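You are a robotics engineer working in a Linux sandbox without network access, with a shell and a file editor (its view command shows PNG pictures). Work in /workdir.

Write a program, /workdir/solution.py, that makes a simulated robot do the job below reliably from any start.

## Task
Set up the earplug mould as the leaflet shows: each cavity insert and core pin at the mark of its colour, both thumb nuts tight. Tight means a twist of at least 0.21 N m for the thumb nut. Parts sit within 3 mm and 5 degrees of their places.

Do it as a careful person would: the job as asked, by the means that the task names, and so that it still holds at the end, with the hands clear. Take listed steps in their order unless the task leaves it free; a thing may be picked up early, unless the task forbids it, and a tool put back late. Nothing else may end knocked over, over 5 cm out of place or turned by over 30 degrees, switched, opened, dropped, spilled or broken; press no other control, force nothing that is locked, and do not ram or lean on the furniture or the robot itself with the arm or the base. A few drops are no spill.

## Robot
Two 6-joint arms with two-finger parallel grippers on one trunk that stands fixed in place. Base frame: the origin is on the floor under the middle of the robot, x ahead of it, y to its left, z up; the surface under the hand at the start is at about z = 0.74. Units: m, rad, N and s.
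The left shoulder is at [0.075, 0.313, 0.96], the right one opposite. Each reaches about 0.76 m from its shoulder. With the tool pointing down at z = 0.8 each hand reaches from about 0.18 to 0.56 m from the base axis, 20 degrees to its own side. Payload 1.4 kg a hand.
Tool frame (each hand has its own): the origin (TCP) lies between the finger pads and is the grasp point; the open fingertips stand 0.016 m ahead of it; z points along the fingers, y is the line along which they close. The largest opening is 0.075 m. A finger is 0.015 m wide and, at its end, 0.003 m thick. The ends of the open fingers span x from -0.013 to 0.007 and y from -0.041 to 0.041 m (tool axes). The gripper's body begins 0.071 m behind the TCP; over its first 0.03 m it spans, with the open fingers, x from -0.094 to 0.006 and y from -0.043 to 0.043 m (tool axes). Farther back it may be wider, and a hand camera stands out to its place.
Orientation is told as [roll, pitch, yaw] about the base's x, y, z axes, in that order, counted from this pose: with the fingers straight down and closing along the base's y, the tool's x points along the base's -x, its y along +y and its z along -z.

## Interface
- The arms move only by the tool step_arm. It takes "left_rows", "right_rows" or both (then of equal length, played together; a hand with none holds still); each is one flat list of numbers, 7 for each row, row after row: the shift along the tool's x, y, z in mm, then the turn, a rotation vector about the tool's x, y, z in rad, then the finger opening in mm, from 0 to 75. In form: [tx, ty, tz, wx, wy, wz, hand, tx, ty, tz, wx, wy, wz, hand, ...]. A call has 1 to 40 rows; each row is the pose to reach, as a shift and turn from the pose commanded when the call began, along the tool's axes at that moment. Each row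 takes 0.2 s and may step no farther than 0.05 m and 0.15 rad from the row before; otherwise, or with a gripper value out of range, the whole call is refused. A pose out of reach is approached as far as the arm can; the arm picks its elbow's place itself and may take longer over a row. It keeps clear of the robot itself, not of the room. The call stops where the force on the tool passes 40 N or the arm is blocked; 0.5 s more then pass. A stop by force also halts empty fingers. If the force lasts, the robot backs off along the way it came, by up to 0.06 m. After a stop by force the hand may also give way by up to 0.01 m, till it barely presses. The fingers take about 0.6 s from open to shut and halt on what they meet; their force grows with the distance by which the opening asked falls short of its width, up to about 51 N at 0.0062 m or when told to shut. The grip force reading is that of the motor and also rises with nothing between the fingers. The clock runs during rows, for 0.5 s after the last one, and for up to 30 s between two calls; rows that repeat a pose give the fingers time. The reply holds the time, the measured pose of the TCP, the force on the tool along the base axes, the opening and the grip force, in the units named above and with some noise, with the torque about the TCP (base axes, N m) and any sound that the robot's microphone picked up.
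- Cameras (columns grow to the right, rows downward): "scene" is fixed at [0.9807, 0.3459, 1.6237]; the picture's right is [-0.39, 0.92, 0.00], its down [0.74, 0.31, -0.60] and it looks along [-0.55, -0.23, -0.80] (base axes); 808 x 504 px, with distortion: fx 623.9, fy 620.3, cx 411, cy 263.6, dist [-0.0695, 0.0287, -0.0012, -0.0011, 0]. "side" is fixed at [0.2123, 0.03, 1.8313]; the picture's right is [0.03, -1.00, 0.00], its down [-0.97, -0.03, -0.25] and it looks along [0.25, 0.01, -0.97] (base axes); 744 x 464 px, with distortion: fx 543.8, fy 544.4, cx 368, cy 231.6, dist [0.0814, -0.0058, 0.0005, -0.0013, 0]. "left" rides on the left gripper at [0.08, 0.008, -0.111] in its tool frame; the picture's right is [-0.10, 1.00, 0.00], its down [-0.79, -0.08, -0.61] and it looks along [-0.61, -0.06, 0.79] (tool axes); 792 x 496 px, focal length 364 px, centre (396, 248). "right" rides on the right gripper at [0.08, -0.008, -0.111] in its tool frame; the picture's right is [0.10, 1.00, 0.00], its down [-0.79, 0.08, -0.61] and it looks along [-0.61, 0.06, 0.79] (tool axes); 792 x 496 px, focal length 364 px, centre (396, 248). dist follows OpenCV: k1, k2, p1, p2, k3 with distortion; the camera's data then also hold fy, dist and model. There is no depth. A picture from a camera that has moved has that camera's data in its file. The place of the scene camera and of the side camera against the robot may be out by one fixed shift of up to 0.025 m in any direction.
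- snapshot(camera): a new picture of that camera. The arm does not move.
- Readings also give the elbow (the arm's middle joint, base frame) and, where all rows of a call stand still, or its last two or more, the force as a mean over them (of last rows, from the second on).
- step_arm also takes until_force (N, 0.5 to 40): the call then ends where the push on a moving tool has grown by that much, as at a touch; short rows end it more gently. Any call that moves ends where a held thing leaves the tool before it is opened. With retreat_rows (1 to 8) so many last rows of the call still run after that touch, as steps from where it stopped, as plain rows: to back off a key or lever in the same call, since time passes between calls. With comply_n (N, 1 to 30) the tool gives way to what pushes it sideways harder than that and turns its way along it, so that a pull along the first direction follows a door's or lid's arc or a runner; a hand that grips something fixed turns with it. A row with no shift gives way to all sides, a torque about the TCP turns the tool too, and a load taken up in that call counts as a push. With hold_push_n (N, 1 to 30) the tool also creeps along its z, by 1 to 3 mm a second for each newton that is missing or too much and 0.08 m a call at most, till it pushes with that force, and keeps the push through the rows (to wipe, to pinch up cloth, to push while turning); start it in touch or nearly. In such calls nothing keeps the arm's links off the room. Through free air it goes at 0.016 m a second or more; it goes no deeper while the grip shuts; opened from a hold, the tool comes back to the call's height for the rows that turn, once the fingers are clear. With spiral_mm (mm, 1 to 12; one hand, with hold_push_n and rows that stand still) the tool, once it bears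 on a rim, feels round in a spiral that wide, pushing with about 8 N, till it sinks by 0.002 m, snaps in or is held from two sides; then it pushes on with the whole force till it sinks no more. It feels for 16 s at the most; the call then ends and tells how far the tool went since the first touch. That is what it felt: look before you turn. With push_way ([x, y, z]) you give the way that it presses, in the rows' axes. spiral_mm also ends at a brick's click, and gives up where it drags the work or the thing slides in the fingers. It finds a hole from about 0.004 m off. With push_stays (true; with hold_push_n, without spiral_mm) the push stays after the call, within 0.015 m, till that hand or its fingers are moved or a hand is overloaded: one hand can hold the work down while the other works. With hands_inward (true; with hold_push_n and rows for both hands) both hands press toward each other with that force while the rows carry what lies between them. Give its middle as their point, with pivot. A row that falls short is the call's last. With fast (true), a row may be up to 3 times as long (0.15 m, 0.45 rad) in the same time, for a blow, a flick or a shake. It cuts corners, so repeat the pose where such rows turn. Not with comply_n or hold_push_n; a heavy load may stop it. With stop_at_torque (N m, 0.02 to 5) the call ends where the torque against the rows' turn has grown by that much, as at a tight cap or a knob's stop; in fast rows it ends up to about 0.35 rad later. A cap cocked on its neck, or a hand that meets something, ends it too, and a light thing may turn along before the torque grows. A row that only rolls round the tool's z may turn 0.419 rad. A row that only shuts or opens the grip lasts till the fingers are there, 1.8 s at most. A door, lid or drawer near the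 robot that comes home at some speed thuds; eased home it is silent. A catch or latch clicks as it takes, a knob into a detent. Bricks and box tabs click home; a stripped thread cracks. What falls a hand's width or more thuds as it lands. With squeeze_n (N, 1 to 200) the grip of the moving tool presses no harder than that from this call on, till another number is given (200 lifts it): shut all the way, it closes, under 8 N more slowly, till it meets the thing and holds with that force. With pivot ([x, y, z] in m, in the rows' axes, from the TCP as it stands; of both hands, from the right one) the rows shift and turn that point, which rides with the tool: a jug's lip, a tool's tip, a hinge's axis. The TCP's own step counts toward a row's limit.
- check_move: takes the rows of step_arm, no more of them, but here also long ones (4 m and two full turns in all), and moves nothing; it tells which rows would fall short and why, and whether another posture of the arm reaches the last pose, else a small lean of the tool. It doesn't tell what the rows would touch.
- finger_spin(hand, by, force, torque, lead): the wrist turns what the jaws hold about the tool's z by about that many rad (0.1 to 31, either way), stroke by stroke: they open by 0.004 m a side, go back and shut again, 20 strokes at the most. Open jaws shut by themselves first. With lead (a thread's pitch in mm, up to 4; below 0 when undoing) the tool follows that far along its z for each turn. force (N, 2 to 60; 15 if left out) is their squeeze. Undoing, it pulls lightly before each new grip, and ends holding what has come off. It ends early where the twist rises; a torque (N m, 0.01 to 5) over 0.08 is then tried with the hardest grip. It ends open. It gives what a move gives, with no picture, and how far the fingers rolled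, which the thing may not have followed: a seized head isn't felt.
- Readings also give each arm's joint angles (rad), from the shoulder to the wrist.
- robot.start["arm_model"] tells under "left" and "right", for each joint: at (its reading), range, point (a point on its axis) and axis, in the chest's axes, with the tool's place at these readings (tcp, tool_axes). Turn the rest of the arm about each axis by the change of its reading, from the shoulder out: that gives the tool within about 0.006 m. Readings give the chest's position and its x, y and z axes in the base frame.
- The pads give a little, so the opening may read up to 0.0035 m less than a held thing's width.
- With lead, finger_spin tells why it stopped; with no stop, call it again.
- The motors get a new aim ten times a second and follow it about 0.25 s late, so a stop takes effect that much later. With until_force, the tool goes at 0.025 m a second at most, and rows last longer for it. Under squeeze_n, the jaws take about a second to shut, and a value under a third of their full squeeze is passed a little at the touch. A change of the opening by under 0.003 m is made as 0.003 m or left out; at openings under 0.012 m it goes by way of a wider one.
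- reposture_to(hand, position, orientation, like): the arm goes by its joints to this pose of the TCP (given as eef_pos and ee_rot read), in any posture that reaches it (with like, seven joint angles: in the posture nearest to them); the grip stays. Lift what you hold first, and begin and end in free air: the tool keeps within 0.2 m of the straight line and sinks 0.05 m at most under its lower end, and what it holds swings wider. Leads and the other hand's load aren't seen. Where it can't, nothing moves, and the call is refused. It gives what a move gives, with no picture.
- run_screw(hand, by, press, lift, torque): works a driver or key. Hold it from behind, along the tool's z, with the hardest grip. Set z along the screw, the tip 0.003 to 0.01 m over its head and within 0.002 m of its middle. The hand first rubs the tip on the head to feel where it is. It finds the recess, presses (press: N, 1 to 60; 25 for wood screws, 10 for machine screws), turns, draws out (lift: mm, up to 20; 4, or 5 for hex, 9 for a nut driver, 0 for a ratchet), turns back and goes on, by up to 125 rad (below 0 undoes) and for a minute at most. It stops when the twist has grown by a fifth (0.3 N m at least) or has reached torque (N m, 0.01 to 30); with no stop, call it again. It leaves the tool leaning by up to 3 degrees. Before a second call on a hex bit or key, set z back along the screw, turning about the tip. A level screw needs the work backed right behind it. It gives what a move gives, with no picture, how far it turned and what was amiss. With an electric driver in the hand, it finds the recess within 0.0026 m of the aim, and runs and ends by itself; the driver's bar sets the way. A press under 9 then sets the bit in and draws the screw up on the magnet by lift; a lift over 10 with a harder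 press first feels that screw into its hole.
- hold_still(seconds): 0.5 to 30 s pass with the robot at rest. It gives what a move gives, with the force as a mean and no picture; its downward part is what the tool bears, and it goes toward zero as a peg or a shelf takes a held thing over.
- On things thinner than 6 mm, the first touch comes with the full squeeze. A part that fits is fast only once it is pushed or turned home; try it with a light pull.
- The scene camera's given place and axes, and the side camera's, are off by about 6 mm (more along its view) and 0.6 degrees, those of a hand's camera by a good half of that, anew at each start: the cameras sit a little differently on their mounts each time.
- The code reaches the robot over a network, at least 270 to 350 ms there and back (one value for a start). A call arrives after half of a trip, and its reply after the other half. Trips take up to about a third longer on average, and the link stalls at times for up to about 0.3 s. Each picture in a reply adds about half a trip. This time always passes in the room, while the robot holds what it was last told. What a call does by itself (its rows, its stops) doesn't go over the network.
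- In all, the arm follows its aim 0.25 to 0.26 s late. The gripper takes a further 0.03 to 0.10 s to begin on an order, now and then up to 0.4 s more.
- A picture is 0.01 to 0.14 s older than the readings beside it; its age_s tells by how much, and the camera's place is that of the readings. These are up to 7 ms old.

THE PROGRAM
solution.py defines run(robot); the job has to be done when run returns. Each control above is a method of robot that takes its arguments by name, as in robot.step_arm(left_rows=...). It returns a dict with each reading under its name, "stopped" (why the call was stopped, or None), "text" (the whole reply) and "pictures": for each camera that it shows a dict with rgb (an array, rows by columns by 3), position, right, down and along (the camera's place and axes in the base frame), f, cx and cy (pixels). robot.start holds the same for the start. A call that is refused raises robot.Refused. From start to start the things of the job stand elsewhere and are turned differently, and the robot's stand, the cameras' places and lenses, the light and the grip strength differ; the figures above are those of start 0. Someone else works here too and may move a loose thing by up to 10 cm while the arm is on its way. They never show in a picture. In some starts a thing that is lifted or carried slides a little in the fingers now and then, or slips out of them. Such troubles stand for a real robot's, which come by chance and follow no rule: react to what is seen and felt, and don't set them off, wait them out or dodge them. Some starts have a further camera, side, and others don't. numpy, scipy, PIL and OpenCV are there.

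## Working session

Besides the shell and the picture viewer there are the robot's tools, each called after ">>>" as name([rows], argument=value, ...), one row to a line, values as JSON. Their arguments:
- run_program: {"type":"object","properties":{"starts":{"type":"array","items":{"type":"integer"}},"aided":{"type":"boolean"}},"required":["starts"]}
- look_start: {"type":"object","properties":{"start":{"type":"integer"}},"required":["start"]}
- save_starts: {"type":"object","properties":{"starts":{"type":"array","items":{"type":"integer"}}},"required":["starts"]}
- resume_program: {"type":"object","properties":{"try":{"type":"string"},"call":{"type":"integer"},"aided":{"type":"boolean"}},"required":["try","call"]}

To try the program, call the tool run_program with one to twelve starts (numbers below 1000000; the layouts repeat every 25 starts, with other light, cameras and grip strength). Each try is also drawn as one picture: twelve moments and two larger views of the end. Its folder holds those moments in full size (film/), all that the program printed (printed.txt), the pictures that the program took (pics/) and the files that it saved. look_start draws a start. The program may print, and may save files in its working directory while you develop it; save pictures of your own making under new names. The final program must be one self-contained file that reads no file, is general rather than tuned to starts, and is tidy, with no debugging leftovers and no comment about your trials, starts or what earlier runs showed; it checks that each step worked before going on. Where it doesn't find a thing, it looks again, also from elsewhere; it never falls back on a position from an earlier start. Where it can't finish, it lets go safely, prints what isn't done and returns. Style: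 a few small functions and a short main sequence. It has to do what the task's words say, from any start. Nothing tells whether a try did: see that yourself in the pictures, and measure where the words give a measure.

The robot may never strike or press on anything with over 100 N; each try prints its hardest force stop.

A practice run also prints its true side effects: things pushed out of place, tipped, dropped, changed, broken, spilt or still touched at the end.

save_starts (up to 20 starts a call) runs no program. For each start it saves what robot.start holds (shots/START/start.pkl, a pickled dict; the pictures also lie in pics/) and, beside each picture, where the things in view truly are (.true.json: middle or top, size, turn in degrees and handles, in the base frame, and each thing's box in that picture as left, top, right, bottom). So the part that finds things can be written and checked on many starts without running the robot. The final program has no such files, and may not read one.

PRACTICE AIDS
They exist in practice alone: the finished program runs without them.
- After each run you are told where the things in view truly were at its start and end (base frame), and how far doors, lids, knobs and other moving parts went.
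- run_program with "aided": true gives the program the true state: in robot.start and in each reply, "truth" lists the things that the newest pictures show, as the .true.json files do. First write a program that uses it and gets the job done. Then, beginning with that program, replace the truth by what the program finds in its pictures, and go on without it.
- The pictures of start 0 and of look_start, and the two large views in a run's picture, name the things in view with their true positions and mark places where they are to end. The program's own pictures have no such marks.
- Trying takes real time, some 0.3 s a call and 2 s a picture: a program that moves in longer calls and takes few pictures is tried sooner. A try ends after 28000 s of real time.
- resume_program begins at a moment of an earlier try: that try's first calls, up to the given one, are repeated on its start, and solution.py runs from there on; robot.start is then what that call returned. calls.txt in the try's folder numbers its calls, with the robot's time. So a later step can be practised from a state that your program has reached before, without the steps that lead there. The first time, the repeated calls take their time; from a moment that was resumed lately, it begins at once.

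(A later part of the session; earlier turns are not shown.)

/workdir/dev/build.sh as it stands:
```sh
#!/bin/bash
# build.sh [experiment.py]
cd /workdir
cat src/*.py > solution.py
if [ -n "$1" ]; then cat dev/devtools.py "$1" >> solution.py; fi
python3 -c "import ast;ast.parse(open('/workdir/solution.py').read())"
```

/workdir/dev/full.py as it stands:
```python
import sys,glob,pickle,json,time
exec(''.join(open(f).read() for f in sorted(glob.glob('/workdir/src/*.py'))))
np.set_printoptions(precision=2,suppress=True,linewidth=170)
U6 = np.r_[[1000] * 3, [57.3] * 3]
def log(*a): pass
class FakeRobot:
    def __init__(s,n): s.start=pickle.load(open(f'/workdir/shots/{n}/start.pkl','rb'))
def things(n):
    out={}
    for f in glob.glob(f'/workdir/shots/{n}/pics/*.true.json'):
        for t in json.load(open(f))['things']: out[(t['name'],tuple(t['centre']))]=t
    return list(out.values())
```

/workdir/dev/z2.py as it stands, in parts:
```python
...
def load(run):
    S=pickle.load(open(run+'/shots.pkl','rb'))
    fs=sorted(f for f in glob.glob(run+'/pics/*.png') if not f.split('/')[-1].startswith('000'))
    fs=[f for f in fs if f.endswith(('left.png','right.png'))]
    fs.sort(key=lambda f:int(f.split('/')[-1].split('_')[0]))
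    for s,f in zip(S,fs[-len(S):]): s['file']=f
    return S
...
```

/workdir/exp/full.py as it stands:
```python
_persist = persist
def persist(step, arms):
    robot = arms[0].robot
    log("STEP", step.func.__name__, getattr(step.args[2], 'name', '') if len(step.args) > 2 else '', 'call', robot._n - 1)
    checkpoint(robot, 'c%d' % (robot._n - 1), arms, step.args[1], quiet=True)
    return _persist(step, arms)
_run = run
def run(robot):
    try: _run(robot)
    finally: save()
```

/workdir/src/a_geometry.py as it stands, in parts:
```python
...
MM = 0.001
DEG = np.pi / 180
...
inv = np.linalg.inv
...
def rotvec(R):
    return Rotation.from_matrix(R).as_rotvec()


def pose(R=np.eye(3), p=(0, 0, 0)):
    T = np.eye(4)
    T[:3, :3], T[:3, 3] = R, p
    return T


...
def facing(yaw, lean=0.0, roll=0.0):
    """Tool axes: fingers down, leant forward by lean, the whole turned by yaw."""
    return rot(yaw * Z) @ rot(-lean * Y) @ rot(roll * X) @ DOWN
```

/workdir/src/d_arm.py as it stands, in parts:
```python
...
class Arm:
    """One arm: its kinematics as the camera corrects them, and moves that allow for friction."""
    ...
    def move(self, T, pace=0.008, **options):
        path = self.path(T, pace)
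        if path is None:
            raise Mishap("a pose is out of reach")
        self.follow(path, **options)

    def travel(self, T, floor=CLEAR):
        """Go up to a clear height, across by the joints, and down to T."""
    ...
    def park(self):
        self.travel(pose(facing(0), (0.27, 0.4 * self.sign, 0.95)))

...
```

```bash
cd /workdir && cut -c1-150 $(ls -d runs/* | tail -1)/log.txt | head -60
```

```text
[0]   take nozzle [ 486.31 -140.68  743.83] clear 0.11222396397995225 turn 0.0 [ 0.4   0.15 -0.91]
[2]   near nozzle [ 489.06 -139.88  743.2 ] [0. 0. 1.] 0.95
[3]   near nozzle [ 488.73 -139.88  743.1 ] [0. 0. 1.] 0.89
[3]   gripped 0.0185
[4]    held [-0.86  0.14  1.3  -0.   -0.24  0.  ] 0.78
[4]   place clear 0.006233123860954242 turn 89.70427669940207 view 154
[5]    held [ 0.04 -0.01 -0.03 -0.03 -0.01  0.02] 0.78
[6]    held [ 0.15 -0.05 -0.07  0.16  0.15 -0.07] 0.83
[6]    track [-0.14  0.71 -0.29  0.12 -0.68 -0.06] 0.86 166
[6]   at [ 1.46  2.13 28.11]
[7]    held [ 0.02  0.07 -0.11 -0.06 -0.05  0.03] 0.8
[7]    track [ 0.65 -0.04  0.11 -0.12 -0.3  -0.03] 0.86 159
[7]   at [-0.8  -1.17 15.62]
[8]    held [ 0.02  0.07 -0.01 -0.09  0.03  0.04] 0.85
[8]    track [ 0.02  0.62 -0.02  0.11 -0.01 -0.14] 0.9 155
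[8]   at [1.12 0.79 3.04]
[8]    trim 5 [0.09 0.33 0.01]
[9]    held [-0.06 -0.04 -0.    0.02 -0.1  -0.01] 0.81
[9]    track [-0.52 -0.45 -0.38 -0.1  -0.03 -0.02] 0.89 129
[9]   at [ 0.73 -0.24 -1.41]
[10]    held [-0.01  0.06  0.31 -0.03 -0.12  0.01] 0.8
[10]    track [ 0.6   0.27 -0.08  0.13 -0.07  0.07] 0.86 148
[10]   at [ 1.11 -0.17  3.61]
[10]    trim 5 [0.27 0.06 0.01]
[11]    held [-0.16  0.05  0.13  0.   -0.17 -0.  ] 0.81
[11]    track [ 0.12 -0.76 -0.07 -0.1   0.05 -0.15] 0.85 132
[11]   at [-0.33 -0.81 -0.78]
[12]    held [-0.09 -0.01  0.16  0.   -0.19 -0.  ] 0.79
[12]    track [-0.15  0.75  0.23  0.13 -0.1   0.04] 0.84 139
[12]   at [ 1.26 -0.6   2.68]
[12]    trim 10 [0.27 0.02 0.01]
[13]    held [-0.17 -0.03  0.01  0.05 -0.4  -0.02] 0.81
[13]    track [-0.06 -0.45 -0.25 -0.09  0.1  -0.02] 0.88 131
[13]   at [ 0.22 -0.92 -0.33]
[14]    held [-0.05  0.04  0.1   0.03 -0.13 -0.01] 0.78
[14]    track [-0.21  0.44  0.57  0.13 -0.   -0.04] 0.83 138
[14]   at [-0.65 -0.39  1.4 ]
[14]    trim 5 [0.02 0.13 0.  ]
[15]    held [-0.11 -0.02 -0.01  0.01 -0.26 -0.01] 0.79
[15]    track [-0.17 -0.09 -0.37 -0.08  0.03  0.02] 0.88 133
[15]   at [ 0.66  0.11 -0.2 ]
[16]    loose 0.72 0.77
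[16]    held [-0.02  0.06  0.09 -0.03  0.01  0.01] 0.72
[16]    track [ 0.41  0.05 -0.04  0.15 -0.15 -0.13] 0.85 135
[16]   at [0.03 0.59 3.22]
[16]    trim 5 [0.13 0.07 0.01]
[17]    held [-0.05 -0.03  0.07 -0.   -0.03  0.  ] 0.78
[17]    track [ 0.11 -0.59 -0.27 -0.23  0.13  0.13] 0.86 134
[17]   at [-1.03 -0.35 -0.15]
[18]    loose 0.72 0.75
[18]    held [ 0.03 -0.04  0.08  0.08  0.14 -0.03] 0.72
[18]    track [-0.16  0.97  0.4   0.08 -0.3   0.1 ] 0.88 144
[18]   at [0.19 1.88 4.62]
[18]    trim 5 [0.12 0.1  0.  ]
[19]    held [-0.11  0.02  0.03  0.01 -0.13 -0.01] 0.82
[19]    track [-0.3  -0.35 -0.21 -0.11  0.19  0.02] 0.9 136
[19]   at [ 0.17 -0.49 -0.2 ]
[20]    held [ 0.02  0.05  0.12  0.04  0.06 -0.02] 0.81
[20]    track [ 0.06  0.15 -0.29  0.11 -0.02 -0.1 ] 0.85 140
[20]   at [1.13 0.07 3.35]
```

```bash
cd /workdir && dev/build.sh exp/full.py
```

```text
(no output)
```

>>> run_program(starts=[1,2,4,5])

```text
start 1: the program ran to its end; ended at 317 s after 149 calls; force stops 0; side effects: none; picture: runs/029_start1/film.png
truly, at the start (base frame, m): mould bolster middle [0.47, -0.013, 0.773], turned 40.0 degrees; cavity insert middle [0.459, 0.212, 0.758], turned -86.0 degrees; core pin middle [0.58, 0.204, 0.764], turned -86.0 degrees; cavity insert middle [0.453, 0.308, 0.758], turned -86.0 degrees; core pin middle [0.535, 0.201, 0.764], turned -86.0 degrees; cavity insert middle [0.462, 0.165, 0.758], turned -86.0 degrees; core pin middle [0.575, 0.284, 0.764], turned -86.0 degrees; cavity insert middle [0.456, 0.26, 0.758], turned -86.0 degrees; core pin middle [0.53, 0.281, 0.764], turned -86.0 degrees; mould lid plate middle [0.569, -0.244, 0.761], turned -91.0 degrees; filling nozzle middle [0.469, -0.242, 0.76], turned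 -91.0 degrees; thumb nut middle [0.47, -0.182, 0.752], turned -91.0 degrees; thumb nut middle [0.443, -0.333, 0.752], turned 15.0 degrees; plate tray middle [0.519, -0.243, 0.748], turned -91.0 degrees; insert tray middle [0.513, 0.24, 0.754], turned -86.0 degrees
truly, at the end (base frame, m): mould bolster middle [0.349, -0.071, 0.773], turned 42.0 degrees; cavity insert middle [0.459, 0.212, 0.758], turned -86.0 degrees; core pin middle [0.58, 0.204, 0.764], turned -86.0 degrees; cavity insert middle [0.453, 0.308, 0.758], turned -86.0 degrees; core pin middle [0.535, 0.201, 0.764], turned -86.0 degrees; cavity insert middle [0.462, 0.165, 0.758], turned -86.0 degrees; core pin middle [0.575, 0.284, 0.764], turned -86.0 degrees; cavity insert middle [0.456, 0.26, 0.758], turned -86.0 degrees; core pin middle [0.53, 0.281, 0.764], turned -86.0 degrees; mould lid plate middle [0.569, -0.244, 0.761], turned -91.0 degrees; filling nozzle middle [0.469, -0.242, 0.76], turned -91.0 degrees; thumb nut middle [0.47, -0.182, 0.752], turned -91.0 degrees; thumb nut middle [0.443, -0.333, 0.752], turned 15.0 degrees; plate tray middle [0.519, -0.243, 0.748], turned -91.0 degrees; insert tray middle [0.513, 0.24, 0.754], turned -86.0 degrees
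trouble: the right arm stopped in row 2 (right hand): the arm was blocked; the commanded pose is now the measured one
trouble: the green insert is no longer where it was
trouble: the green insert is no longer where it was
trouble: the green insert is no longer where it was
trouble: the green insert is no longer where it was
trouble: the green insert is no longer where it was
not done: green insert, blue insert, red insert, purple insert, lid, first thumb nut, second thumb nut, green pin, blue pin, red pin, purple pin, nozzle

start 2: the program ran to its end; ended at 938 s after 428 calls; force stops 0; side effects: mould insert green is still touched; picture: runs/029_start2/film.png
truly, at the start (base frame, m): mould bolster middle [0.542, -0.019, 0.773], turned -12.0 degrees; cavity insert middle [0.448, 0.207, 0.758], turned -92.0 degrees; core pin middle [0.568, 0.186, 0.764], turned -92.0 degrees; cavity insert middle [0.452, 0.303, 0.758], turned -92.0 degrees; core pin middle [0.523, 0.188, 0.764], turned -92.0 degrees; cavity insert middle [0.446, 0.159, 0.758], turned -92.0 degrees; core pin middle [0.571, 0.266, 0.764], turned -92.0 degrees; cavity insert middle [0.45, 0.255, 0.758], turned -92.0 degrees; core pin middle [0.526, 0.268, 0.764], turned -92.0 degrees; mould lid plate middle [0.568, -0.242, 0.761], turned -91.0 degrees; filling nozzle middle [0.468, -0.24, 0.76], turned -91.0 degrees; thumb nut middle [0.47, -0.179, 0.752], turned -91.0 degrees; thumb nut middle [0.479, -0.36, 0.75], turned -159.0 degrees; plate tray middle [0.518, -0.24, 0.748], turned -91.0 degrees; insert tray middle [0.504, 0.229, 0.754], turned -92.0 degrees
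truly, at the end (base frame, m): mould bolster middle [0.307, -0.132, 0.773], turned 28.0 degrees; cavity insert middle [0.251, 0.403, 0.933], turned -79.0 degrees; core pin middle [0.568, 0.186, 0.764], turned -92.0 degrees; cavity insert middle [0.452, 0.303, 0.758], turned -92.0 degrees; core pin middle [0.523, 0.188, 0.764], turned -92.0 degrees; cavity insert middle [0.446, 0.159, 0.758], turned -92.0 degrees; core pin middle [0.571, 0.266, 0.764], turned -92.0 degrees; cavity insert middle [0.45, 0.255, 0.758], turned -92.0 degrees; core pin middle [0.526, 0.268, 0.764], turned -92.0 degrees; mould lid plate middle [0.568, -0.242, 0.761], turned -91.0 degrees; filling nozzle middle [0.468, -0.24, 0.76], turned -91.0 degrees; thumb nut middle [0.47, -0.179, 0.752], turned -91.0 degrees; thumb nut middle [0.479, -0.36, 0.75], turned -159.0 degrees; plate tray middle [0.518, -0.24, 0.748], turned -91.0 degrees; insert tray middle [0.504, 0.229, 0.754], turned -92.0 degrees
trouble: the bolster could not be drawn within reach
trouble: the bolster could not be drawn within reach
trouble: the right arm stopped in row 6 (right hand): the held thing left the tool; the commanded pose is now the measured one
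trouble: the right arm stopped in row 10 (right hand): the arm was blocked (arm near the robot's body); the commanded pose is now the measured one
trouble: a pose is out of reach
trouble: a pose is out of reach
trouble: a pose is out of reach
trouble: a pose is out of reach
trouble: a pose is out of reach
not done: green insert, blue insert, red insert, purple insert, lid, first thumb nut, second thumb nut, green pin, blue pin, red pin, purple pin, nozzle

start 4: the program crashed; ended at 220 s after 140 calls; force stops 0; side effects: none; picture: runs/029_start4/film.png
truly, at the start (base frame, m): mould bolster middle [0.548, 0.047, 0.773], turned -97.0 degrees; cavity insert middle [0.465, 0.261, 0.758], turned -90.0 degrees; core pin middle [0.585, 0.245, 0.764], turned -90.0 degrees; cavity insert middle [0.465, 0.357, 0.758], turned -90.0 degrees; core pin middle [0.54, 0.245, 0.764], turned -90.0 degrees; cavity insert middle [0.465, 0.213, 0.758], turned -90.0 degrees; core pin middle [0.585, 0.325, 0.764], turned -90.0 degrees; cavity insert middle [0.465, 0.309, 0.758], turned -90.0 degrees; core pin middle [0.54, 0.325, 0.764], turned -90.0 degrees; mould lid plate middle [0.57, -0.215, 0.761], turned -90.0 degrees; filling nozzle middle [0.47, -0.215, 0.76], turned -90.0 degrees; thumb nut middle [0.47, -0.155, 0.752], turned -90.0 degrees; thumb nut middle [0.489, -0.336, 0.75], turned -119.0 degrees; plate tray middle [0.52, -0.215, 0.748], turned -90.0 degrees; insert tray middle [0.52, 0.285, 0.754], turned -90.0 degrees
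truly, at the end (base frame, m): mould bolster middle [0.392, 0.066, 0.773], turned -156.0 degrees; cavity insert middle [0.465, 0.261, 0.758], turned -90.0 degrees; core pin middle [0.585, 0.245, 0.764], turned -90.0 degrees; cavity insert middle [0.465, 0.357, 0.758], turned -90.0 degrees; core pin middle [0.54, 0.245, 0.764], turned -90.0 degrees; cavity insert middle [0.465, 0.213, 0.758], turned -90.0 degrees; core pin middle [0.585, 0.325, 0.764], turned -90.0 degrees; cavity insert middle [0.465, 0.309, 0.758], turned -90.0 degrees; core pin middle [0.54, 0.325, 0.764], turned -90.0 degrees; mould lid plate middle [0.57, -0.215, 0.761], turned -90.0 degrees; filling nozzle middle [0.47, -0.215, 0.76], turned -90.0 degrees; thumb nut middle [0.47, -0.155, 0.752], turned -90.0 degrees; thumb nut middle [0.489, -0.336, 0.75], turned -119.0 degrees; insert tray middle [0.52, 0.285, 0.754], turned -90.0 degrees
trouble: a pose is out of reach
trouble: the bolster is not to be seen
trouble: the bolster is not to be seen
Traceback (most recent call last):
  File "solution.py", line 1500, in run
    try: _run(robot)
         ~~~~^^^^^^^
  File "solution.py", line 1443, in run
    while work and persist(work[0][1], arms):
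                   ~~~~~~~^^^^^^^^^^^^^^^^^^
  File "solution.py", line 1497, in persist
    return _persist(step, arms)
  File "solution.py", line 1430, in persist
    step()
    ~~~~^^
  File "solution.py", line 1409, in prepare
    calibrate(arm, mould)
    ~~~~~~~~~^^^^^^^^^^^^
  File "solution.py", line 890, in calibrate
    for _ in views(arm):
             ~~~~~^^^^^
  File "solution.py", line 810, in views
    arm.travel(first_pose(arm, np.array([x, y * arm.sign, 0.95]), [0], range(lean, 50, 5)))
    ~~~~~~~~~~^^^^^^^^^^^^^^^^^^^^^^^^^^^^^^^^^^^^^^^^^^^^^^^^^^^^^^^^^^^^^^^^^^^^^^^^^^^^^
  File "solution.py", line 685, in travel
    self.follow(up + across + down + [goal], free=False)
    ~~~~~~~~~~~^^^^^^^^^^^^^^^^^^^^^^^^^^^^^^^^^^^^^^^^^
  File "solution.py", line 1474, in follow_logged
    _follow(self, path, force, free, **k)
    ~~~~~~~^^^^^^^^^^^^^^^^^^^^^^^^^^^^^^
  File "solution.py", line 659, in follow
    self.send(aims + aims[-1:] * rest)
    ~~~~~~~~~^^^^^^^^^^^^^^^^^^^^^^^^^
  File "solution.py", line 607, in send
    self.back_off()
    ~~~~~~~~~~~~~^^
  File "solution.py", line 628, in back_off
    self.take(self.robot.reposture_to(hand=self.side, position=self.command[:3, 3].tolist(),
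              ~~~~~~~~~~~~~~~~~~~~~~~^^^^^^^^^^^^^^^^^^^^^^^^^^^^^^^^^^^^^^^^^^^^^^^^^^^^^^^
Refused: it found no way there; nothing moved

start 5: the program ran to its end; ended at 1174 s after 525 calls; force stops 0; side effects: none; picture: runs/029_start5/film.png
truly, at the start (base frame, m): mould bolster middle [0.499, -0.023, 0.773], turned 4.0 degrees; cavity insert middle [0.464, 0.183, 0.758], turned -89.0 degrees; core pin middle [0.584, 0.17, 0.764], turned -89.0 degrees; cavity insert middle [0.461, 0.278, 0.758], turned -89.0 degrees; core pin middle [0.539, 0.168, 0.764], turned -89.0 degrees; cavity insert middle [0.465, 0.135, 0.758], turned -89.0 degrees; core pin middle [0.582, 0.249, 0.764], turned -89.0 degrees; cavity insert middle [0.462, 0.231, 0.758], turned -89.0 degrees; core pin middle [0.537, 0.248, 0.764], turned -89.0 degrees; mould lid plate middle [0.556, -0.252, 0.761], turned -80.0 degrees; filling nozzle middle [0.457, -0.269, 0.76], turned -80.0 degrees; thumb nut middle [0.447, -0.21, 0.752], turned -80.0 degrees; thumb nut middle [0.468, -0.328, 0.752], turned -80.0 degrees; plate tray middle [0.507, -0.26, 0.748], turned -80.0 degrees; insert tray middle [0.518, 0.208, 0.754], turned -89.0 degrees
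truly, at the end (base frame, m): mould bolster middle [0.344, -0.012, 0.773], turned -6.0 degrees; cavity insert middle [0.464, 0.183, 0.758], turned -89.0 degrees; core pin middle [0.584, 0.17, 0.764], turned -89.0 degrees; cavity insert middle [0.461, 0.278, 0.758], turned -89.0 degrees; core pin middle [0.539, 0.168, 0.764], turned -89.0 degrees; cavity insert middle [0.465, 0.135, 0.758], turned -89.0 degrees; core pin middle [0.582, 0.249, 0.764], turned -89.0 degrees; cavity insert middle [0.462, 0.231, 0.758], turned -89.0 degrees; core pin middle [0.537, 0.248, 0.764], turned -89.0 degrees; mould lid plate middle [0.556, -0.252, 0.761], turned -80.0 degrees; filling nozzle middle [0.457, -0.269, 0.76], turned -80.0 degrees; thumb nut middle [0.447, -0.21, 0.752], turned -80.0 degrees; thumb nut middle [0.468, -0.328, 0.752], turned -80.0 degrees; plate tray middle [0.507, -0.26, 0.748], turned -80.0 degrees; insert tray middle [0.518, 0.208, 0.754], turned -89.0 degrees
trouble: the bolster could not be drawn within reach
trouble: the bolster could not be drawn within reach
trouble: the right arm stopped in row 6 (right hand): the held thing left the tool; the commanded pose is now the measured one
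trouble: the left arm stopped in row 6 (left hand): the held thing left the tool; the commanded pose is now the measured one
trouble: the left arm stopped in row 3 (left hand): the held thing left the tool; the commanded pose is now the measured one
not done: bolster, green insert, blue insert, red insert, purple insert, lid, first thumb nut, second thumb nut, green pin, blue pin, red pin, purple pin, nozzle
```

```bash
cd /workdir; for s in 1 4 5; do echo == $s; grep -v "^ *$" runs/029_start$s/log.txt | grep -E "^\[" | cut -c1-130 | head -44; done
```

```text
== 1
[-1] STEP prepare  call 0
[13]    track [-1.79  2.48 -0.15 -0.01  0.24  0.29] 0.91 269
[13] collar 0.0203
[13]   tow [-8.12  0.59  0.  ] [-10.11  -8.17  -0.  ]
[13]   tow [-11.64  -0.58   0.  ] [-27.07  -8.99  -0.  ]
[13]   tow [-15.23  -1.85   0.  ] [-27.65  -9.74  -0.  ]
[13]   tow [-17.97  -2.32   0.  ] [-21.08  -3.68   0.  ]
[13]   tow [-19.8   -2.82   0.  ] [-14.06  -3.79  -0.  ]
[13] STOP stopped in row 2 (right hand): the arm was blocked; the commanded pose is now the measured one 0.0207 [ 0.29 -0.03  0.79
[13] TROUBLE the right arm stopped in row 2 (right hand): the arm was blocked; the commanded pose is now the measured one
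[27]    track [-1.03  1.56 -0.57  0.19  0.16  0.25] 0.81 159
[27] collar 0.0203
[27]   tow [-1.07  6.65  0.  ] [ 2.05 -1.67 -0.  ]
[27]   tow [-1.27  6.08  0.  ] [-1.55 -4.43 -0.  ]
[27]   tow [-2.48  5.45  0.  ] [-9.35 -4.83 -0.  ]
[27]   tow [-4.25  5.13  0.  ] [-13.62  -2.49  -0.  ]
[27]   tow [-5.96  4.83  0.  ] [-13.14  -2.26  -0.  ]
[27]   tow [-7.58  4.6   0.  ] [-12.41  -1.83  -0.  ]
[27]   tow [-9.06  4.4   0.  ] [-11.4  -1.5  -0. ]
[27]   tow [-10.46   4.25   0.  ] [-10.78  -1.15  -0.  ]
[27]   tow [-11.79   4.11   0.  ] [-10.21  -1.11  -0.  ]
[27]   tow [-13.1    3.94   0.  ] [-10.08  -1.25  -0.  ]
[30]    track [ 0.32 -1.01 -0.23  0.07  0.28 -0.01] 0.85 279
[30] collar 0.0203
[30]   tow [ 0.21 -6.69  0.  ] [ 5.51  2.27 -0.  ]
[30]   tow [ 0.85 -5.44  0.  ] [ 4.87  9.61 -0.  ]
[30]   tow [ 1.04 -6.44  0.  ] [ 1.5  -7.74  0.  ]
[30]   tow [ 0.33 -7.4   0.  ] [-5.45 -7.39  0.  ]
[30]   tow [-0.78 -8.77  0.  ] [ -8.55 -10.52   0.  ]
[30]   tow [-1.81 -9.75  0.  ] [-7.97 -7.55  0.  ]
[30]   tow [ -2.44 -10.4    0.  ] [-4.78 -4.96  0.  ]
[31] STEP fit_part green insert call 106
[32]   take green insert [460.2  188.72 739.6 ] clear 0.0059386475573364045 turn -49.99999999999999 [ 0.07 -0.16 -0.98]
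[33] TROUBLE the green insert is no longer where it was
[34]   take green insert [459.99 188.81 739.71] clear 0.005889052870207127 turn -49.99999999999999 [ 0.07 -0.16 -0.98]
[35] TROUBLE the green insert is no longer where it was
[36]   take green insert [460.13 188.82 740.03] clear 0.0050324412793890765 turn 0.0 [ 0.62 -0.17 -0.77]
[37] TROUBLE the green insert is no longer where it was
[38]   take green insert [459.99 189.15 739.8 ] clear 0.005003497385214755 turn 0.0 [ 0.48 -0.13 -0.87]
[39] TROUBLE the green insert is no longer where it was
[40]   take green insert [459.78 188.6  739.87] clear 0.005759979803462732 turn -49.99999999999999 [ 0.07 -0.16 -0.98]
[41] TROUBLE the green insert is no longer where it was
== 4
[-1] STEP prepare  call 0
[13]    track [-1.01  2.03 -0.37 -0.3  -0.08  0.04] 0.86 229
[13] collar 0.0205
[13]   tow [-5.96  2.39  0.  ] [ 5.08  0.95 -0.  ]
[13]   tow [-5.13  2.17  0.  ] [ 6.42 -1.7  -0.  ]
[13]   tow [-5.08  1.49  0.  ] [ 0.36 -5.2  -0.  ]
[13]   tow [-6.19  0.35  0.  ] [-8.51 -8.81 -0.  ]
[13]   tow [-9.73 -0.17  0.  ] [-27.26  -3.98  -0.  ]
[13]   tow [-12.88  -0.49   0.  ] [-24.24  -2.43  -0.  ]
[13]   tow [-18.45   0.21   0.  ] [-42.81   5.4   -0.  ]
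[13]   tow [-23.06   1.51   0.  ] [-35.42   9.93  -0.  ]
[13]   tow [-25.67   2.95   0.  ] [-20.11  11.12  -0.  ]
[13]   tow [-28.23   4.42   0.  ] [-19.71  11.31  -0.  ]
[16]    track [-0.95 -2.49  0.64 -0.03 -0.02 -0.29] 0.84 238
[16] collar 0.0
[19]    track [-0.24 -0.7  -0.3   0.35  0.4  -0.06] 0.82 185
[19] TROUBLE a pose is out of reach
[36] TROUBLE the bolster is not to be seen
[52] TROUBLE the bolster is not to be seen
[52] STOP stopped in row 17 (right hand): the arm was blocked (hand on the robot's body); the commanded pose is now the measured o
== 5
[-1] STEP prepare  call 0
[13]    track [-0.33  2.49  0.42  0.13  0.02  0.32] 0.69 164
[13] collar 0.0207
[13]   tow [-10.11   0.01   0.  ] [-23.9    1.22   0.  ]
[13]   tow [-13.15  -0.56   0.  ] [-23.44  -4.4    0.  ]
[13]   tow [-15.4   -1.17   0.  ] [-17.27  -4.71  -0.  ]
[13]   tow [-16.45  -1.46   0.  ] [-8.12 -2.19 -0.  ]
[13]   tow [-19.54  -1.5    0.  ] [-23.74  -0.28   0.  ]
[13]   tow [-22.33  -1.51   0.  ] [-21.48  -0.13  -0.  ]
[13]   tow [-24.92  -1.46   0.  ] [-19.9    0.38  -0.  ]
[13]   tow [-27.46  -1.41   0.  ] [-19.52   0.41  -0.  ]
[13]   tow [-29.99  -1.36   0.  ] [-19.48   0.42  -0.  ]
[20]    track [ 0.86 -0.34  1.02  0.27  0.37 -0.07] 0.82 234
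[20] collar 0.0
[25]    track [ 0.61  0.55  1.01  0.3   0.59 -0.01] 0.82 237
[25] collar 0.0
[30]    track [ 1.09 -0.68  0.82  0.16  0.58 -0.15] 0.84 248
[30] collar 0.0
[33]    track [ 1.75 -0.84  0.72  0.19  0.43  0.21] 0.85 254
[33] collar 0.0
[36]    track [ 1.24 -0.09  0.6   0.33  0.4   0.05] 0.85 257
[36] collar 0.0
[37] TROUBLE the bolster could not be drawn within reach
[51]    track [-0.86 -0.27 -0.13  0.26  0.31  0.12] 0.85 260
[51] collar 0.0
[54]    track [ 1.39 -1.75  0.37  0.19  0.39  0.02] 0.82 259
[54] collar 0.0
[57]    track [ 2.27 -1.51 -0.61 -0.16  0.2  -0.4 ] 0.71 232
[57] collar 0.0
[60]    track [ 0.71 -0.99 -0.1   0.41  0.43  0.06] 0.82 264
[60] collar 0.0
[63]    track [-0.85  0.93 -0.29  0.25  0.37 -0.06] 0.83 271
[63] collar 0.0
[66]    track [ 0.47 -0.19  0.05  0.16  0.3  -0.09] 0.81 265
[66] collar 0.0
[67] TROUBLE the bolster could not be drawn within reach
[81]    track [ 0.66 -1.08  0.23  0.26  0.41 -0.11] 0.82 270
[81] collar 0.0
[84]    track [-2.01  1.48 -0.39  0.07  0.25  0.14] 0.82 269
[84] collar 0.0
[87]    track [-0.65 -0.39 -0.24  0.14  0.3  -0.11] 0.82 270
[87] collar 0.0
[90]    track [-0.53 -0.58 -0.04  0.11  0.38 -0.15] 0.79 265
[90] collar 0.0202
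```

View /workdir/runs/029_start5/film.png

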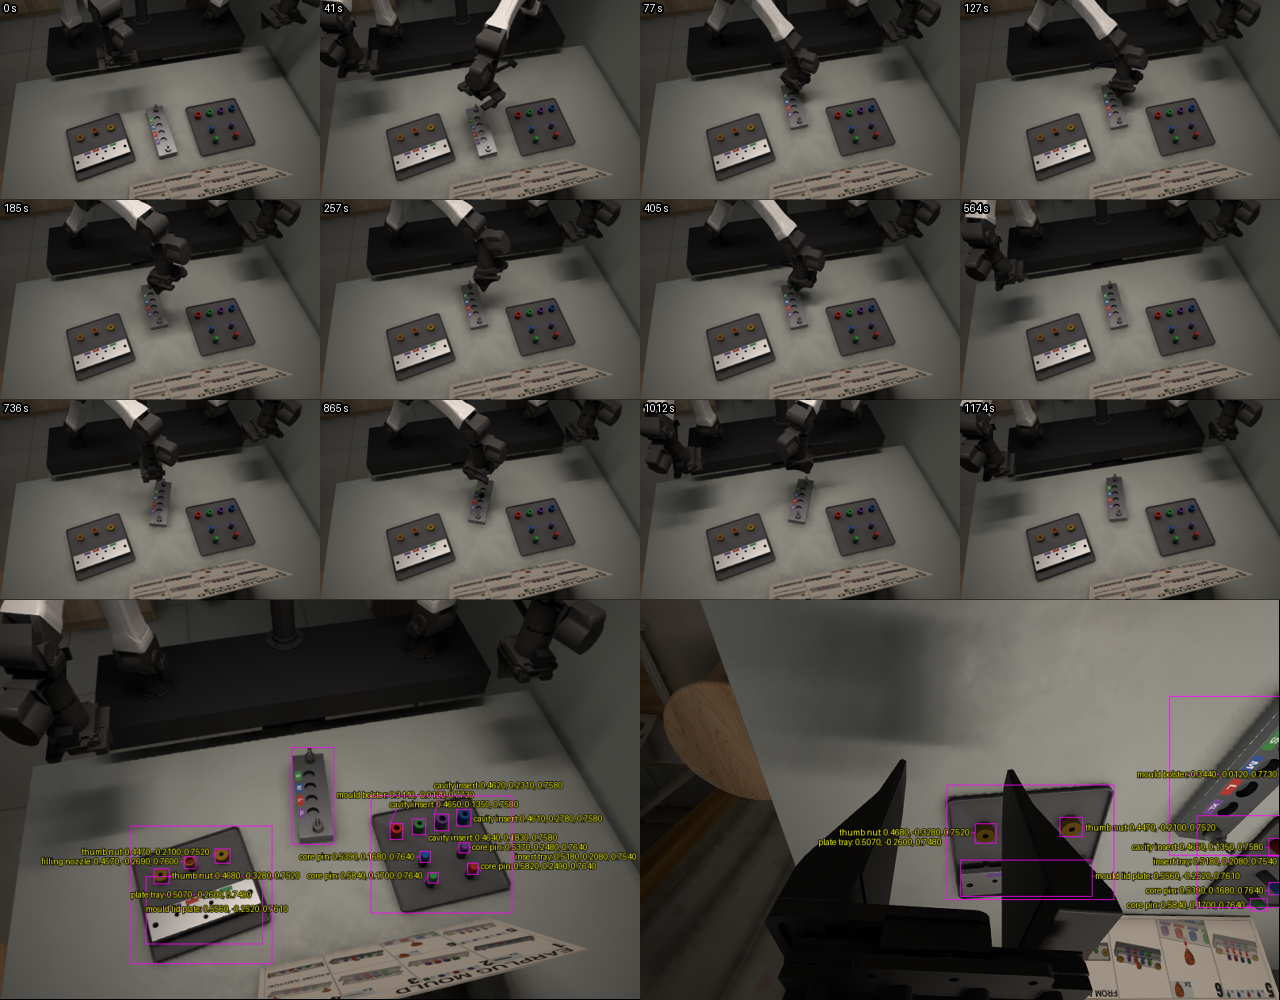

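```bash
cd /workdir && cat dev/mv.py; python3 - <<'EOF'
import pickle,numpy as np
np.set_printoptions(precision=0,suppress=True,linewidth=170)
for r,a,b in (('5',14,40),('1',14,26)):
    M=pickle.load(open(f'/workdir/runs/029_start{r}/moves.pkl','rb'))
    for i,m in enumerate(M[a:b],a): print(i,m['side'],'aim-q',(m['aim']-m['motor'])*1000,'q',m['motor']*1000,'aim',m['aim']*1000,np.array(m['force']))
EOF
grep -A12 STOP runs/029_start1/log.txt | cut -c1-200 | head -14
```

```text
import pickle,sys,numpy as np
np.set_printoptions(precision=1,suppress=True,linewidth=200)
M=pickle.load(open(sys.argv[1]+'/moves.pkl','rb'))
a,b=int(sys.argv[2]),int(sys.argv[3])
for i,m in enumerate(M):
    if a<=i<b:
        f=lambda v:' '.join('%6.1f'%(x*1000) for x in v)
        print('%3d'%i,m['side'][0],'F' if m['free'] else 'c','%2d'%len(m['path']),'want',f(m['path'][-1]-m['before']),'| err',f(m['q']-m['path'][-1]),'| aim-m',f(m['aim']-m['motor']))
14 right aim-q [  68.  -11.   51.  247. -110.   36.] q [ 714.  782. 1518.  716. 1581.  119.] aim [ 782.  771. 1569.  963. 1471.  155.] [-10.   0.   0.]
15 right aim-q [  69.   -5.   62.  280. -145.   37.] q [ 770.  705. 1658.  674. 1585.  176.] aim [ 839.  700. 1720.  954. 1440.  213.] [-13.  -1.   0.]
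16 right aim-q [  66.    1.   65.  287. -172.   37.] q [ 833.  634. 1787.  649. 1587.  237.] aim [ 899.  635. 1852.  936. 1415.  274.] [-15.  -1.   0.]
17 right aim-q [ 103.  -34.  127.  260. -185.   74.] q [ 843.  623. 1810.  651. 1585.  248.] aim [ 946.  589. 1937.  911. 1400.  322.] [-16.  -1.   0.]
18 right aim-q [ 111.  -27.  134.  305. -256.   76.] q [ 846.  620. 1813.  654. 1585.  253.] aim [ 957.  593. 1947.  959. 1329.  329.] [-20.  -1.   0.]
19 right aim-q [ 118.  -21.  139.  349. -290.   81.] q [ 848.  618. 1817.  654. 1583.  255.] aim [ 966.  597. 1956. 1003. 1293.  336.] [-22.  -2.   0.]
20 right aim-q [ 127.  -18.  145.  387. -324.   86.] q [ 848.  618. 1819.  654. 1583.  257.] aim [ 975.  600. 1964. 1041. 1259.  343.] [-25.  -1.   0.]
21 right aim-q [ 135.  -14.  152.  425. -357.   93.] q [ 848.  618. 1819.  654. 1583.  257.] aim [ 983.  604. 1971. 1079. 1226.  350.] [-27.  -1.   0.]
22 right aim-q [ 13.   8.   6. 179. -42.  85.] q [ 808.  510. 1614.  543. 1688.   89.] aim [ 821.  518. 1620.  722. 1646.  174.] [0 0 0]
23 right aim-q [ -6.  67.  62. 120. -63.  37.] q [ 686.  709. 1080. 1079. 1607.  -31.] aim [ 680.  776. 1142. 1199. 1544.    6.] [0 0 0]
24 right aim-q [ 10.  70.  88. 120. -82.  46.] q [ 730.  682. 1089. 1114. 1581. -602.] aim [ 740.  752. 1177. 1234. 1499. -556.] [0 0 0]
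25 right aim-q [ -8.  62.  87. 118. -36.  64.] q [ 651.  693. 1084. 1119. 1656.  532.] aim [ 643.  755. 1171. 1237. 1620.  596.] [0 0 0]
26 right aim-q [ 13.  63.  95. 122. -69.  46.] q [ 693.  702. 1114. 1054. 1613.  -40.] aim [ 706.  765. 1209. 1176. 1544.    6.] [0 0 0]
27 right aim-q [ 12.  61.  92. 118. -79.  40.] q [ 731.  679. 1119. 1094. 1578. -595.] aim [ 743.  740. 1211. 1212. 1499. -555.] [0 0 0]
28 right aim-q [ -8.  61.  92. 115. -35.  64.] q [ 653.  682. 1114. 1100. 1655.  532.] aim [ 645.  743. 1206. 1215. 1620.  596.] [0 0 0]
29 right aim-q [ 29.  40.  65. 127. -96.  75.] q [ 836.  527. 1641.  724. 1639.  -70.] aim [ 865.  567. 1706.  851. 1543.    5.] [0 0 0]
30 right aim-q [ 29.  18. 120. 101. -98. 107.] q [ 834.  648. 1662.  574. 1641.  -75.] aim [ 863.  666. 1782.  675. 1543.   32.] [0 0 0]
31 right aim-q [  30.   18.  111.  133. -100.  104.] q [ 834.  648. 1672.  572. 1642.  -70.] aim [ 864.  666. 1783.  705. 1542.   34.] [0 0 0]
32 right aim-q [ 32.  17. 118. 132. -99. 107.] q [ 834.  649. 1667.  574. 1639.  -72.] aim [ 866.  666. 1785.  706. 1540.   35.] [0 0 0]
33 right aim-q [ 33.  -9. 100. 137. -97. 107.] q [ 834.  627. 1686.  571. 1635.  -70.] aim [ 867.  618. 1786.  708. 1538.   37.] [0 0 0]
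34 right aim-q [ 11.   9.  -2. 180. -46.  82.] q [ 824.  513. 1580.  578. 1677. -150.] aim [ 835.  522. 1578.  758. 1631.  -68.] [0 0 0]
35 right aim-q [ -3.  60.  73. 112. -63.  71.] q [ 682.  705. 1100. 1075. 1600.  -30.] aim [ 679.  765. 1173. 1187. 1537.   41.] [0 0 0]
36 right aim-q [ 13.  62.  87. 128. -80.  45.] q [ 733.  679. 1126. 1094. 1573. -600.] aim [ 746.  741. 1213. 1222. 1493. -555.] [0 0 0]
37 right aim-q [ -8.  58.  89. 118. -34.  68.] q [ 649.  686. 1119. 1107. 1653.  534.] aim [ 641.  744. 1208. 1225. 1619.  602.] [0 0 0]
38 right aim-q [  9.  61. 100. 109. -74.  43.] q [ 702.  703. 1117. 1073. 1611.  -37.] aim [ 711.  764. 1217. 1182. 1537.    6.] [0 0 0]
39 right aim-q [ 31.  29.  73. 126. -91.  96.] q [ 841.  536. 1641.  726. 1628.  -52.] aim [ 872.  565. 1714.  852. 1537.   44.] [0 0 0]
14 right aim-q [  47.  -19.   56.  221. -114.   57.] q [ 691.  660. 1728.  565. 1637.  400.] aim [ 738.  641. 1784.  786. 1523.  457.] [-8.  1.  0.]
15 right aim-q [  49.   -8.   65.  301. -170.   28.] q [ 756.  595. 1840.  522. 1674.  606.] aim [ 805.  587. 1905.  823. 1504.  634.] [-12.  -1.   0.]
16 right aim-q [  61.    3.   68.  344. -217.    9.] q [ 822.  538. 1943.  520. 1691.  782.] aim [ 883.  541. 2011.  864. 1474.  791.] [-15.  -2.   0.]
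17 right aim-q [  60.   61.   43.  401. -264.  -18.] q [ 831.  534. 1943.  545. 1677.  794.] aim [ 891.  595. 1986.  946. 1413.  776.] [-18.  -2.   0.]
18 right aim-q [ -9. -16. -22.  15. -12. -11.] q [ 152.  195. 1648. 1196. 1574.  138.] aim [ 143.  179. 1626. 1211. 1562.  127.] [0 0 0]
19 right aim-q [  6.  13.  -9. -13.  -8.  -8.] q [ 742.  332. 1623. 1089. 1557.  -16.] aim [ 748.  345. 1614. 1076. 1549.  -24.] [0 0 0]
20 right aim-q [  8.  18. -17.  -9. -13. -12.] q [ 785.  518. 1470. 1070. 1510. -667.] aim [ 793.  536. 1453. 1061. 1497. -679.] [0 0 0]
21 right aim-q [-10.  15. -11.   6.   9.  11.] q [ 689.  525. 1456. 1091. 1627.  644.] aim [ 679.  540. 1445. 1097. 1636.  655.] [0 0 0]
22 right aim-q [ -7. -16.  13.  12. -13.  -8.] q [-377.    3. 1934. 1194. 1564. -391.] aim [-384.  -13. 1947. 1206. 1551. -399.] [0 0 0]
23 left aim-q [ 1. 10. -5. 13. 27. 21.] q [ 164.  182. 1585. 1312. 1642.  127.] aim [ 165.  192. 1580. 1325. 1669.  148.] [0 0 0]
24 left aim-q [ -4.  29. -21.  -2.  10.  -0.] q [ 819.  396. 1421. 1241. 1630.  -30.] aim [ 815.  425. 1400. 1239. 1640.  -30.] [0 0 0]
25 left aim-q [ -9.  33. -20.  17.  20.  25.] q [ 766.  586. 1239. 1257. 1688.  628.] aim [ 757.  619. 1219. 1274. 1708.  653.] [0 0 0]
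[13] STOP stopped in row 2 (right hand): the arm was blocked; the commanded pose is now the measured one 0.0207 [ 0.29 -0.03  0.79] time: 74.5
left_eef_pos: [0.2501, 0.4064, 0.973]
left_ee_rot: [0.058, 0.045, -0.011]
left_ft_force: [-0.2, 1.6, 0.1]
left_wrist_torque: [-0.02, -0.02, -0.02]
left_finger_gap: 0.0749
left_grasp_force: 0.0
left_joint angles: [-0.379, -0.038, 0.0, 1.901, 1.3, 1.641, -0.389]
left_elbow: [0.069, 0.3039, 
[13] TROUBLE the right arm stopped in row 2 (right hand): the arm was blocked; the commanded pose is now the measured one
[27]    track [-1.03  1.56 -0.57  0.19  0.16  0.25] 0.81 159
[27] collar 0.0203
[27]   tow [-1.07  6.65  0.  ] [ 2.05 -1.67 -0.  ]
```

```bash
cd /workdir && cat dev/towsim.py; cat > exp/e10.py <<'EOF'
def run(robot):
    arms = [Arm(robot, s) for s in ('left', 'right')]; left, right = arms
    left.park()
    right.travel(pose(facing(0.8, 5*DEG), (0.32, -0.03, 0.86)))
    def chk(T):
        D = inv(right.command) @ T
        r = robot.check_move(right_rows=[float(v) for v in (*D[:3,3]/MM, *rotvec(D[:3,:3]), 75)])
        return r
    print(chk(pose(facing(0.8, -15*DEG), (0.12, -0.03, 0.79))))
    for yaw, lean, roll in ((0.8, 5, 0), (0.8, -15, 15), (0, -20, 0), (1.8, 0, 20), (-0.8, -15, -15), (0, 25, 0)):
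      for z in (0.77, 0.79, 0.82, 0.85):
        out = []
        for y in (0.05, -0.05, -0.15):
            lo, hi = 0.05, 0.33
            for _ in range(5):
                x = (lo+hi)/2
                t = chk(pose(facing(yaw, lean*DEG, roll*DEG), (x, y, z)))['text']
                if 'short' in t and 'no row' not in t.lower(): lo = x
                else: hi = x
            out.append(round(hi, 3))
        print(yaw, lean, roll, z, out)
    print(chk(pose(facing(0.8, 5*DEG), (0.3, -0.03, 0.86)))['text'])
    right.move(pose(facing(0.8, 5*DEG), (0.16, -0.03, 0.83)), 0.02)
    print([l for l in right.reply['text'].split('\n') if not l.startswith(('left', 'chest'))], list(right.reply))
EOF
dev/build.sh exp/e10.py
```

```text
import sys,glob,pickle,json,time
exec(''.join(open(f).read() for f in sorted(glob.glob('/workdir/src/[a-f]_*.py'))))
np.set_printoptions(precision=3,suppress=True,linewidth=170)
class R: pass
def rect(T,w,d): return apply(T,rectangle(0,0,w,d,(30,30))[:,:3])
for i in range(25):
    r=R();r.start=pickle.load(open(f'/workdir/shots/{i}/start.pkl','rb'))
    arms=[Arm(r,'left'),Arm(r,'right')]
    th={t['name']:t for f in glob.glob(f'/workdir/shots/{i}/pics/*.true.json') for t in json.load(open(f))['things']}
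    P=lambda t:pose(rot(t['yaw']*DEG*Z),[*t['centre'][:2],BOLSTER_TOP])
    T=P(th['mould bolster']);trays=[P(th[n]) for n in('insert tray','plate tray') if n in th]
    out=[];t0=time.time()
    for k in range(4):
        if stretch(arms,T)<1: break
        stud,goal=next_tow(arms,T);ps=trail(T,stud,goal);clear=1
        try: arm,yaw,lean=plan_tow(arms,ps,stud)
        except Stuck: out.append('STUCK');break
        yaw=goal[1]*1000*DEG
        for B in ps:
            for tr in trays: clear=min(clear,(np.abs(apply(inv(tr),rect(B,210,68))[:,:2]).max(axis=1)-.11).min())
        T=B;out.append('%s y %d lean %d clear %d'%(arm.side,yaw/DEG,lean,clear*1000))
    print(i,out,T[:2,3],round(heading(T[:3,0])/DEG),round(stretch(arms,T),2))
```

>>> run_program(starts=[5])

```text
start 5: the program ran to its end; ended at 131 s after 365 calls; force stops 0; side effects: none; picture: runs/030_start5/film.png
truly, at the start (base frame, m): mould bolster middle [0.499, -0.023, 0.773], turned 4.0 degrees; cavity insert middle [0.464, 0.183, 0.758], turned -89.0 degrees; core pin middle [0.584, 0.17, 0.764], turned -89.0 degrees; cavity insert middle [0.461, 0.278, 0.758], turned -89.0 degrees; core pin middle [0.539, 0.168, 0.764], turned -89.0 degrees; cavity insert middle [0.465, 0.135, 0.758], turned -89.0 degrees; core pin middle [0.582, 0.249, 0.764], turned -89.0 degrees; cavity insert middle [0.462, 0.231, 0.758], turned -89.0 degrees; core pin middle [0.537, 0.248, 0.764], turned -89.0 degrees; mould lid plate middle [0.556, -0.252, 0.761], turned -80.0 degrees; filling nozzle middle [0.457, -0.269, 0.76], turned -80.0 degrees; thumb nut middle [0.447, -0.21, 0.752], turned -80.0 degrees; thumb nut middle [0.468, -0.328, 0.752], turned -80.0 degrees; plate tray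 middle [0.507, -0.26, 0.748], turned -80.0 degrees; insert tray middle [0.518, 0.208, 0.754], turned -89.0 degrees
truly, at the end (base frame, m): mould bolster middle [0.499, -0.023, 0.773], turned 4.0 degrees; cavity insert middle [0.464, 0.183, 0.758], turned -89.0 degrees; core pin middle [0.584, 0.17, 0.764], turned -89.0 degrees; cavity insert middle [0.461, 0.278, 0.758], turned -89.0 degrees; core pin middle [0.539, 0.168, 0.764], turned -89.0 degrees; cavity insert middle [0.465, 0.135, 0.758], turned -89.0 degrees; core pin middle [0.582, 0.249, 0.764], turned -89.0 degrees; cavity insert middle [0.462, 0.231, 0.758], turned -89.0 degrees; core pin middle [0.537, 0.248, 0.764], turned -89.0 degrees; mould lid plate middle [0.556, -0.252, 0.761], turned -80.0 degrees; filling nozzle middle [0.457, -0.269, 0.76], turned -80.0 degrees; thumb nut middle [0.447, -0.21, 0.752], turned -80.0 degrees; thumb nut middle [0.468, -0.328, 0.752], turned -80.0 degrees; insert tray middle [0.518, 0.208, 0.754], turned -89.0 degrees; plate tray middle [0.507, -0.26, 0.748], turned -80.0 degrees
{'stopped': None, 'text': "right hand would fall short: row 1 (row 1: the arm would meet the robot's body; short by 0.092 m and 0.157 rad; no clear posture reaches the last pose from here)", 'right hand would fall short': "row 1 (row 1: the arm would meet the robot's body; short by 0.092 m and 0.157 rad; no clear posture reaches the last pose from here)", 'pictures': {}}
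0.8 5 0 0.77 [0.216, 0.216, 0.216]
0.8 5 0 0.79 [0.225, 0.216, 0.216]
0.8 5 0 0.82 [0.216, 0.216, 0.216]
0.8 5 0 0.85 [0.208, 0.199, 0.199]
0.8 -15 15 0.77 [0.199, 0.199, 0.199]
0.8 -15 15 0.79 [0.199, 0.199, 0.199]
0.8 -15 15 0.82 [0.208, 0.199, 0.199]
0.8 -15 15 0.85 [0.208, 0.199, 0.199]
0 -20 0 0.77 [0.164, 0.164, 0.164]
0 -20 0 0.79 [0.172, 0.172, 0.172]
0 -20 0 0.82 [0.181, 0.181, 0.181]
0 -20 0 0.85 [0.181, 0.181, 0.181]
1.8 0 20 0.77 [0.225, 0.225, 0.225]
1.8 0 20 0.79 [0.225, 0.225, 0.225]
1.8 0 20 0.82 [0.216, 0.216, 0.216]
1.8 0 20 0.85 [0.208, 0.208, 0.208]
-0.8 -15 -15 0.77 [0.199, 0.19, 0.199]
-0.8 -15 -15 0.79 [0.199, 0.199, 0.199]
-0.8 -15 -15 0.82 [0.199, 0.199, 0.199]
-0.8 -15 -15 0.85 [0.199, 0.199, 0.199]
0 25 0 0.77 [0.312, 0.312, 0.312]
0 25 0 0.79 [0.304, 0.304, 0.304]
0 25 0 0.82 [0.19, 0.19, 0.19]
0 25 0 0.85 [0.172, 0.172, 0.172]
every row is in reach
['time: 130.5', 'right_eef_pos: [0.2026, -0.0294, 0.843]', 'right_ee_rot: [-0.004, -0.094, 0.806]', 'right_ft_force: [3.7, 3.9, 0.0]', 'right_wrist_torque: [-0.05, 0.09, 0.05]', 'right_finger_gap: 0.075', 'right_grasp_force: 0.2', 'right_joint angles: [1.065, 0.333, 0.0, 1.986, 0.731, 1.599, 0.257]', 'right_elbow: [0.112, -0.2072, 1.2091]', "right hand out of reach, approached as far as the arm can: row 7 (row 7: the arm would meet the robot's body; short by 0.007 m and 0.0 rad)", "right joints allow a turn about the tool's z of: [1.396, 0.0]"] ['stopped', 'text', 'time', 'left_eef_pos', 'left_ee_rot', 'left_ft_force', 'left_wrist_torque', 'left_finger_gap', 'left_grasp_force', 'left_joint angles', 'left_elbow', 'right_eef_pos', 'right_ee_rot', 'right_ft_force', 'right_wrist_torque', 'right_finger_gap', 'right_grasp_force', 'right_joint angles', 'right_elbow', 'right hand out of reach, approached as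 far as the arm can', "right joints allow a turn about the tool's z of", 'chest position', 'chest axes', 'pictures']
```

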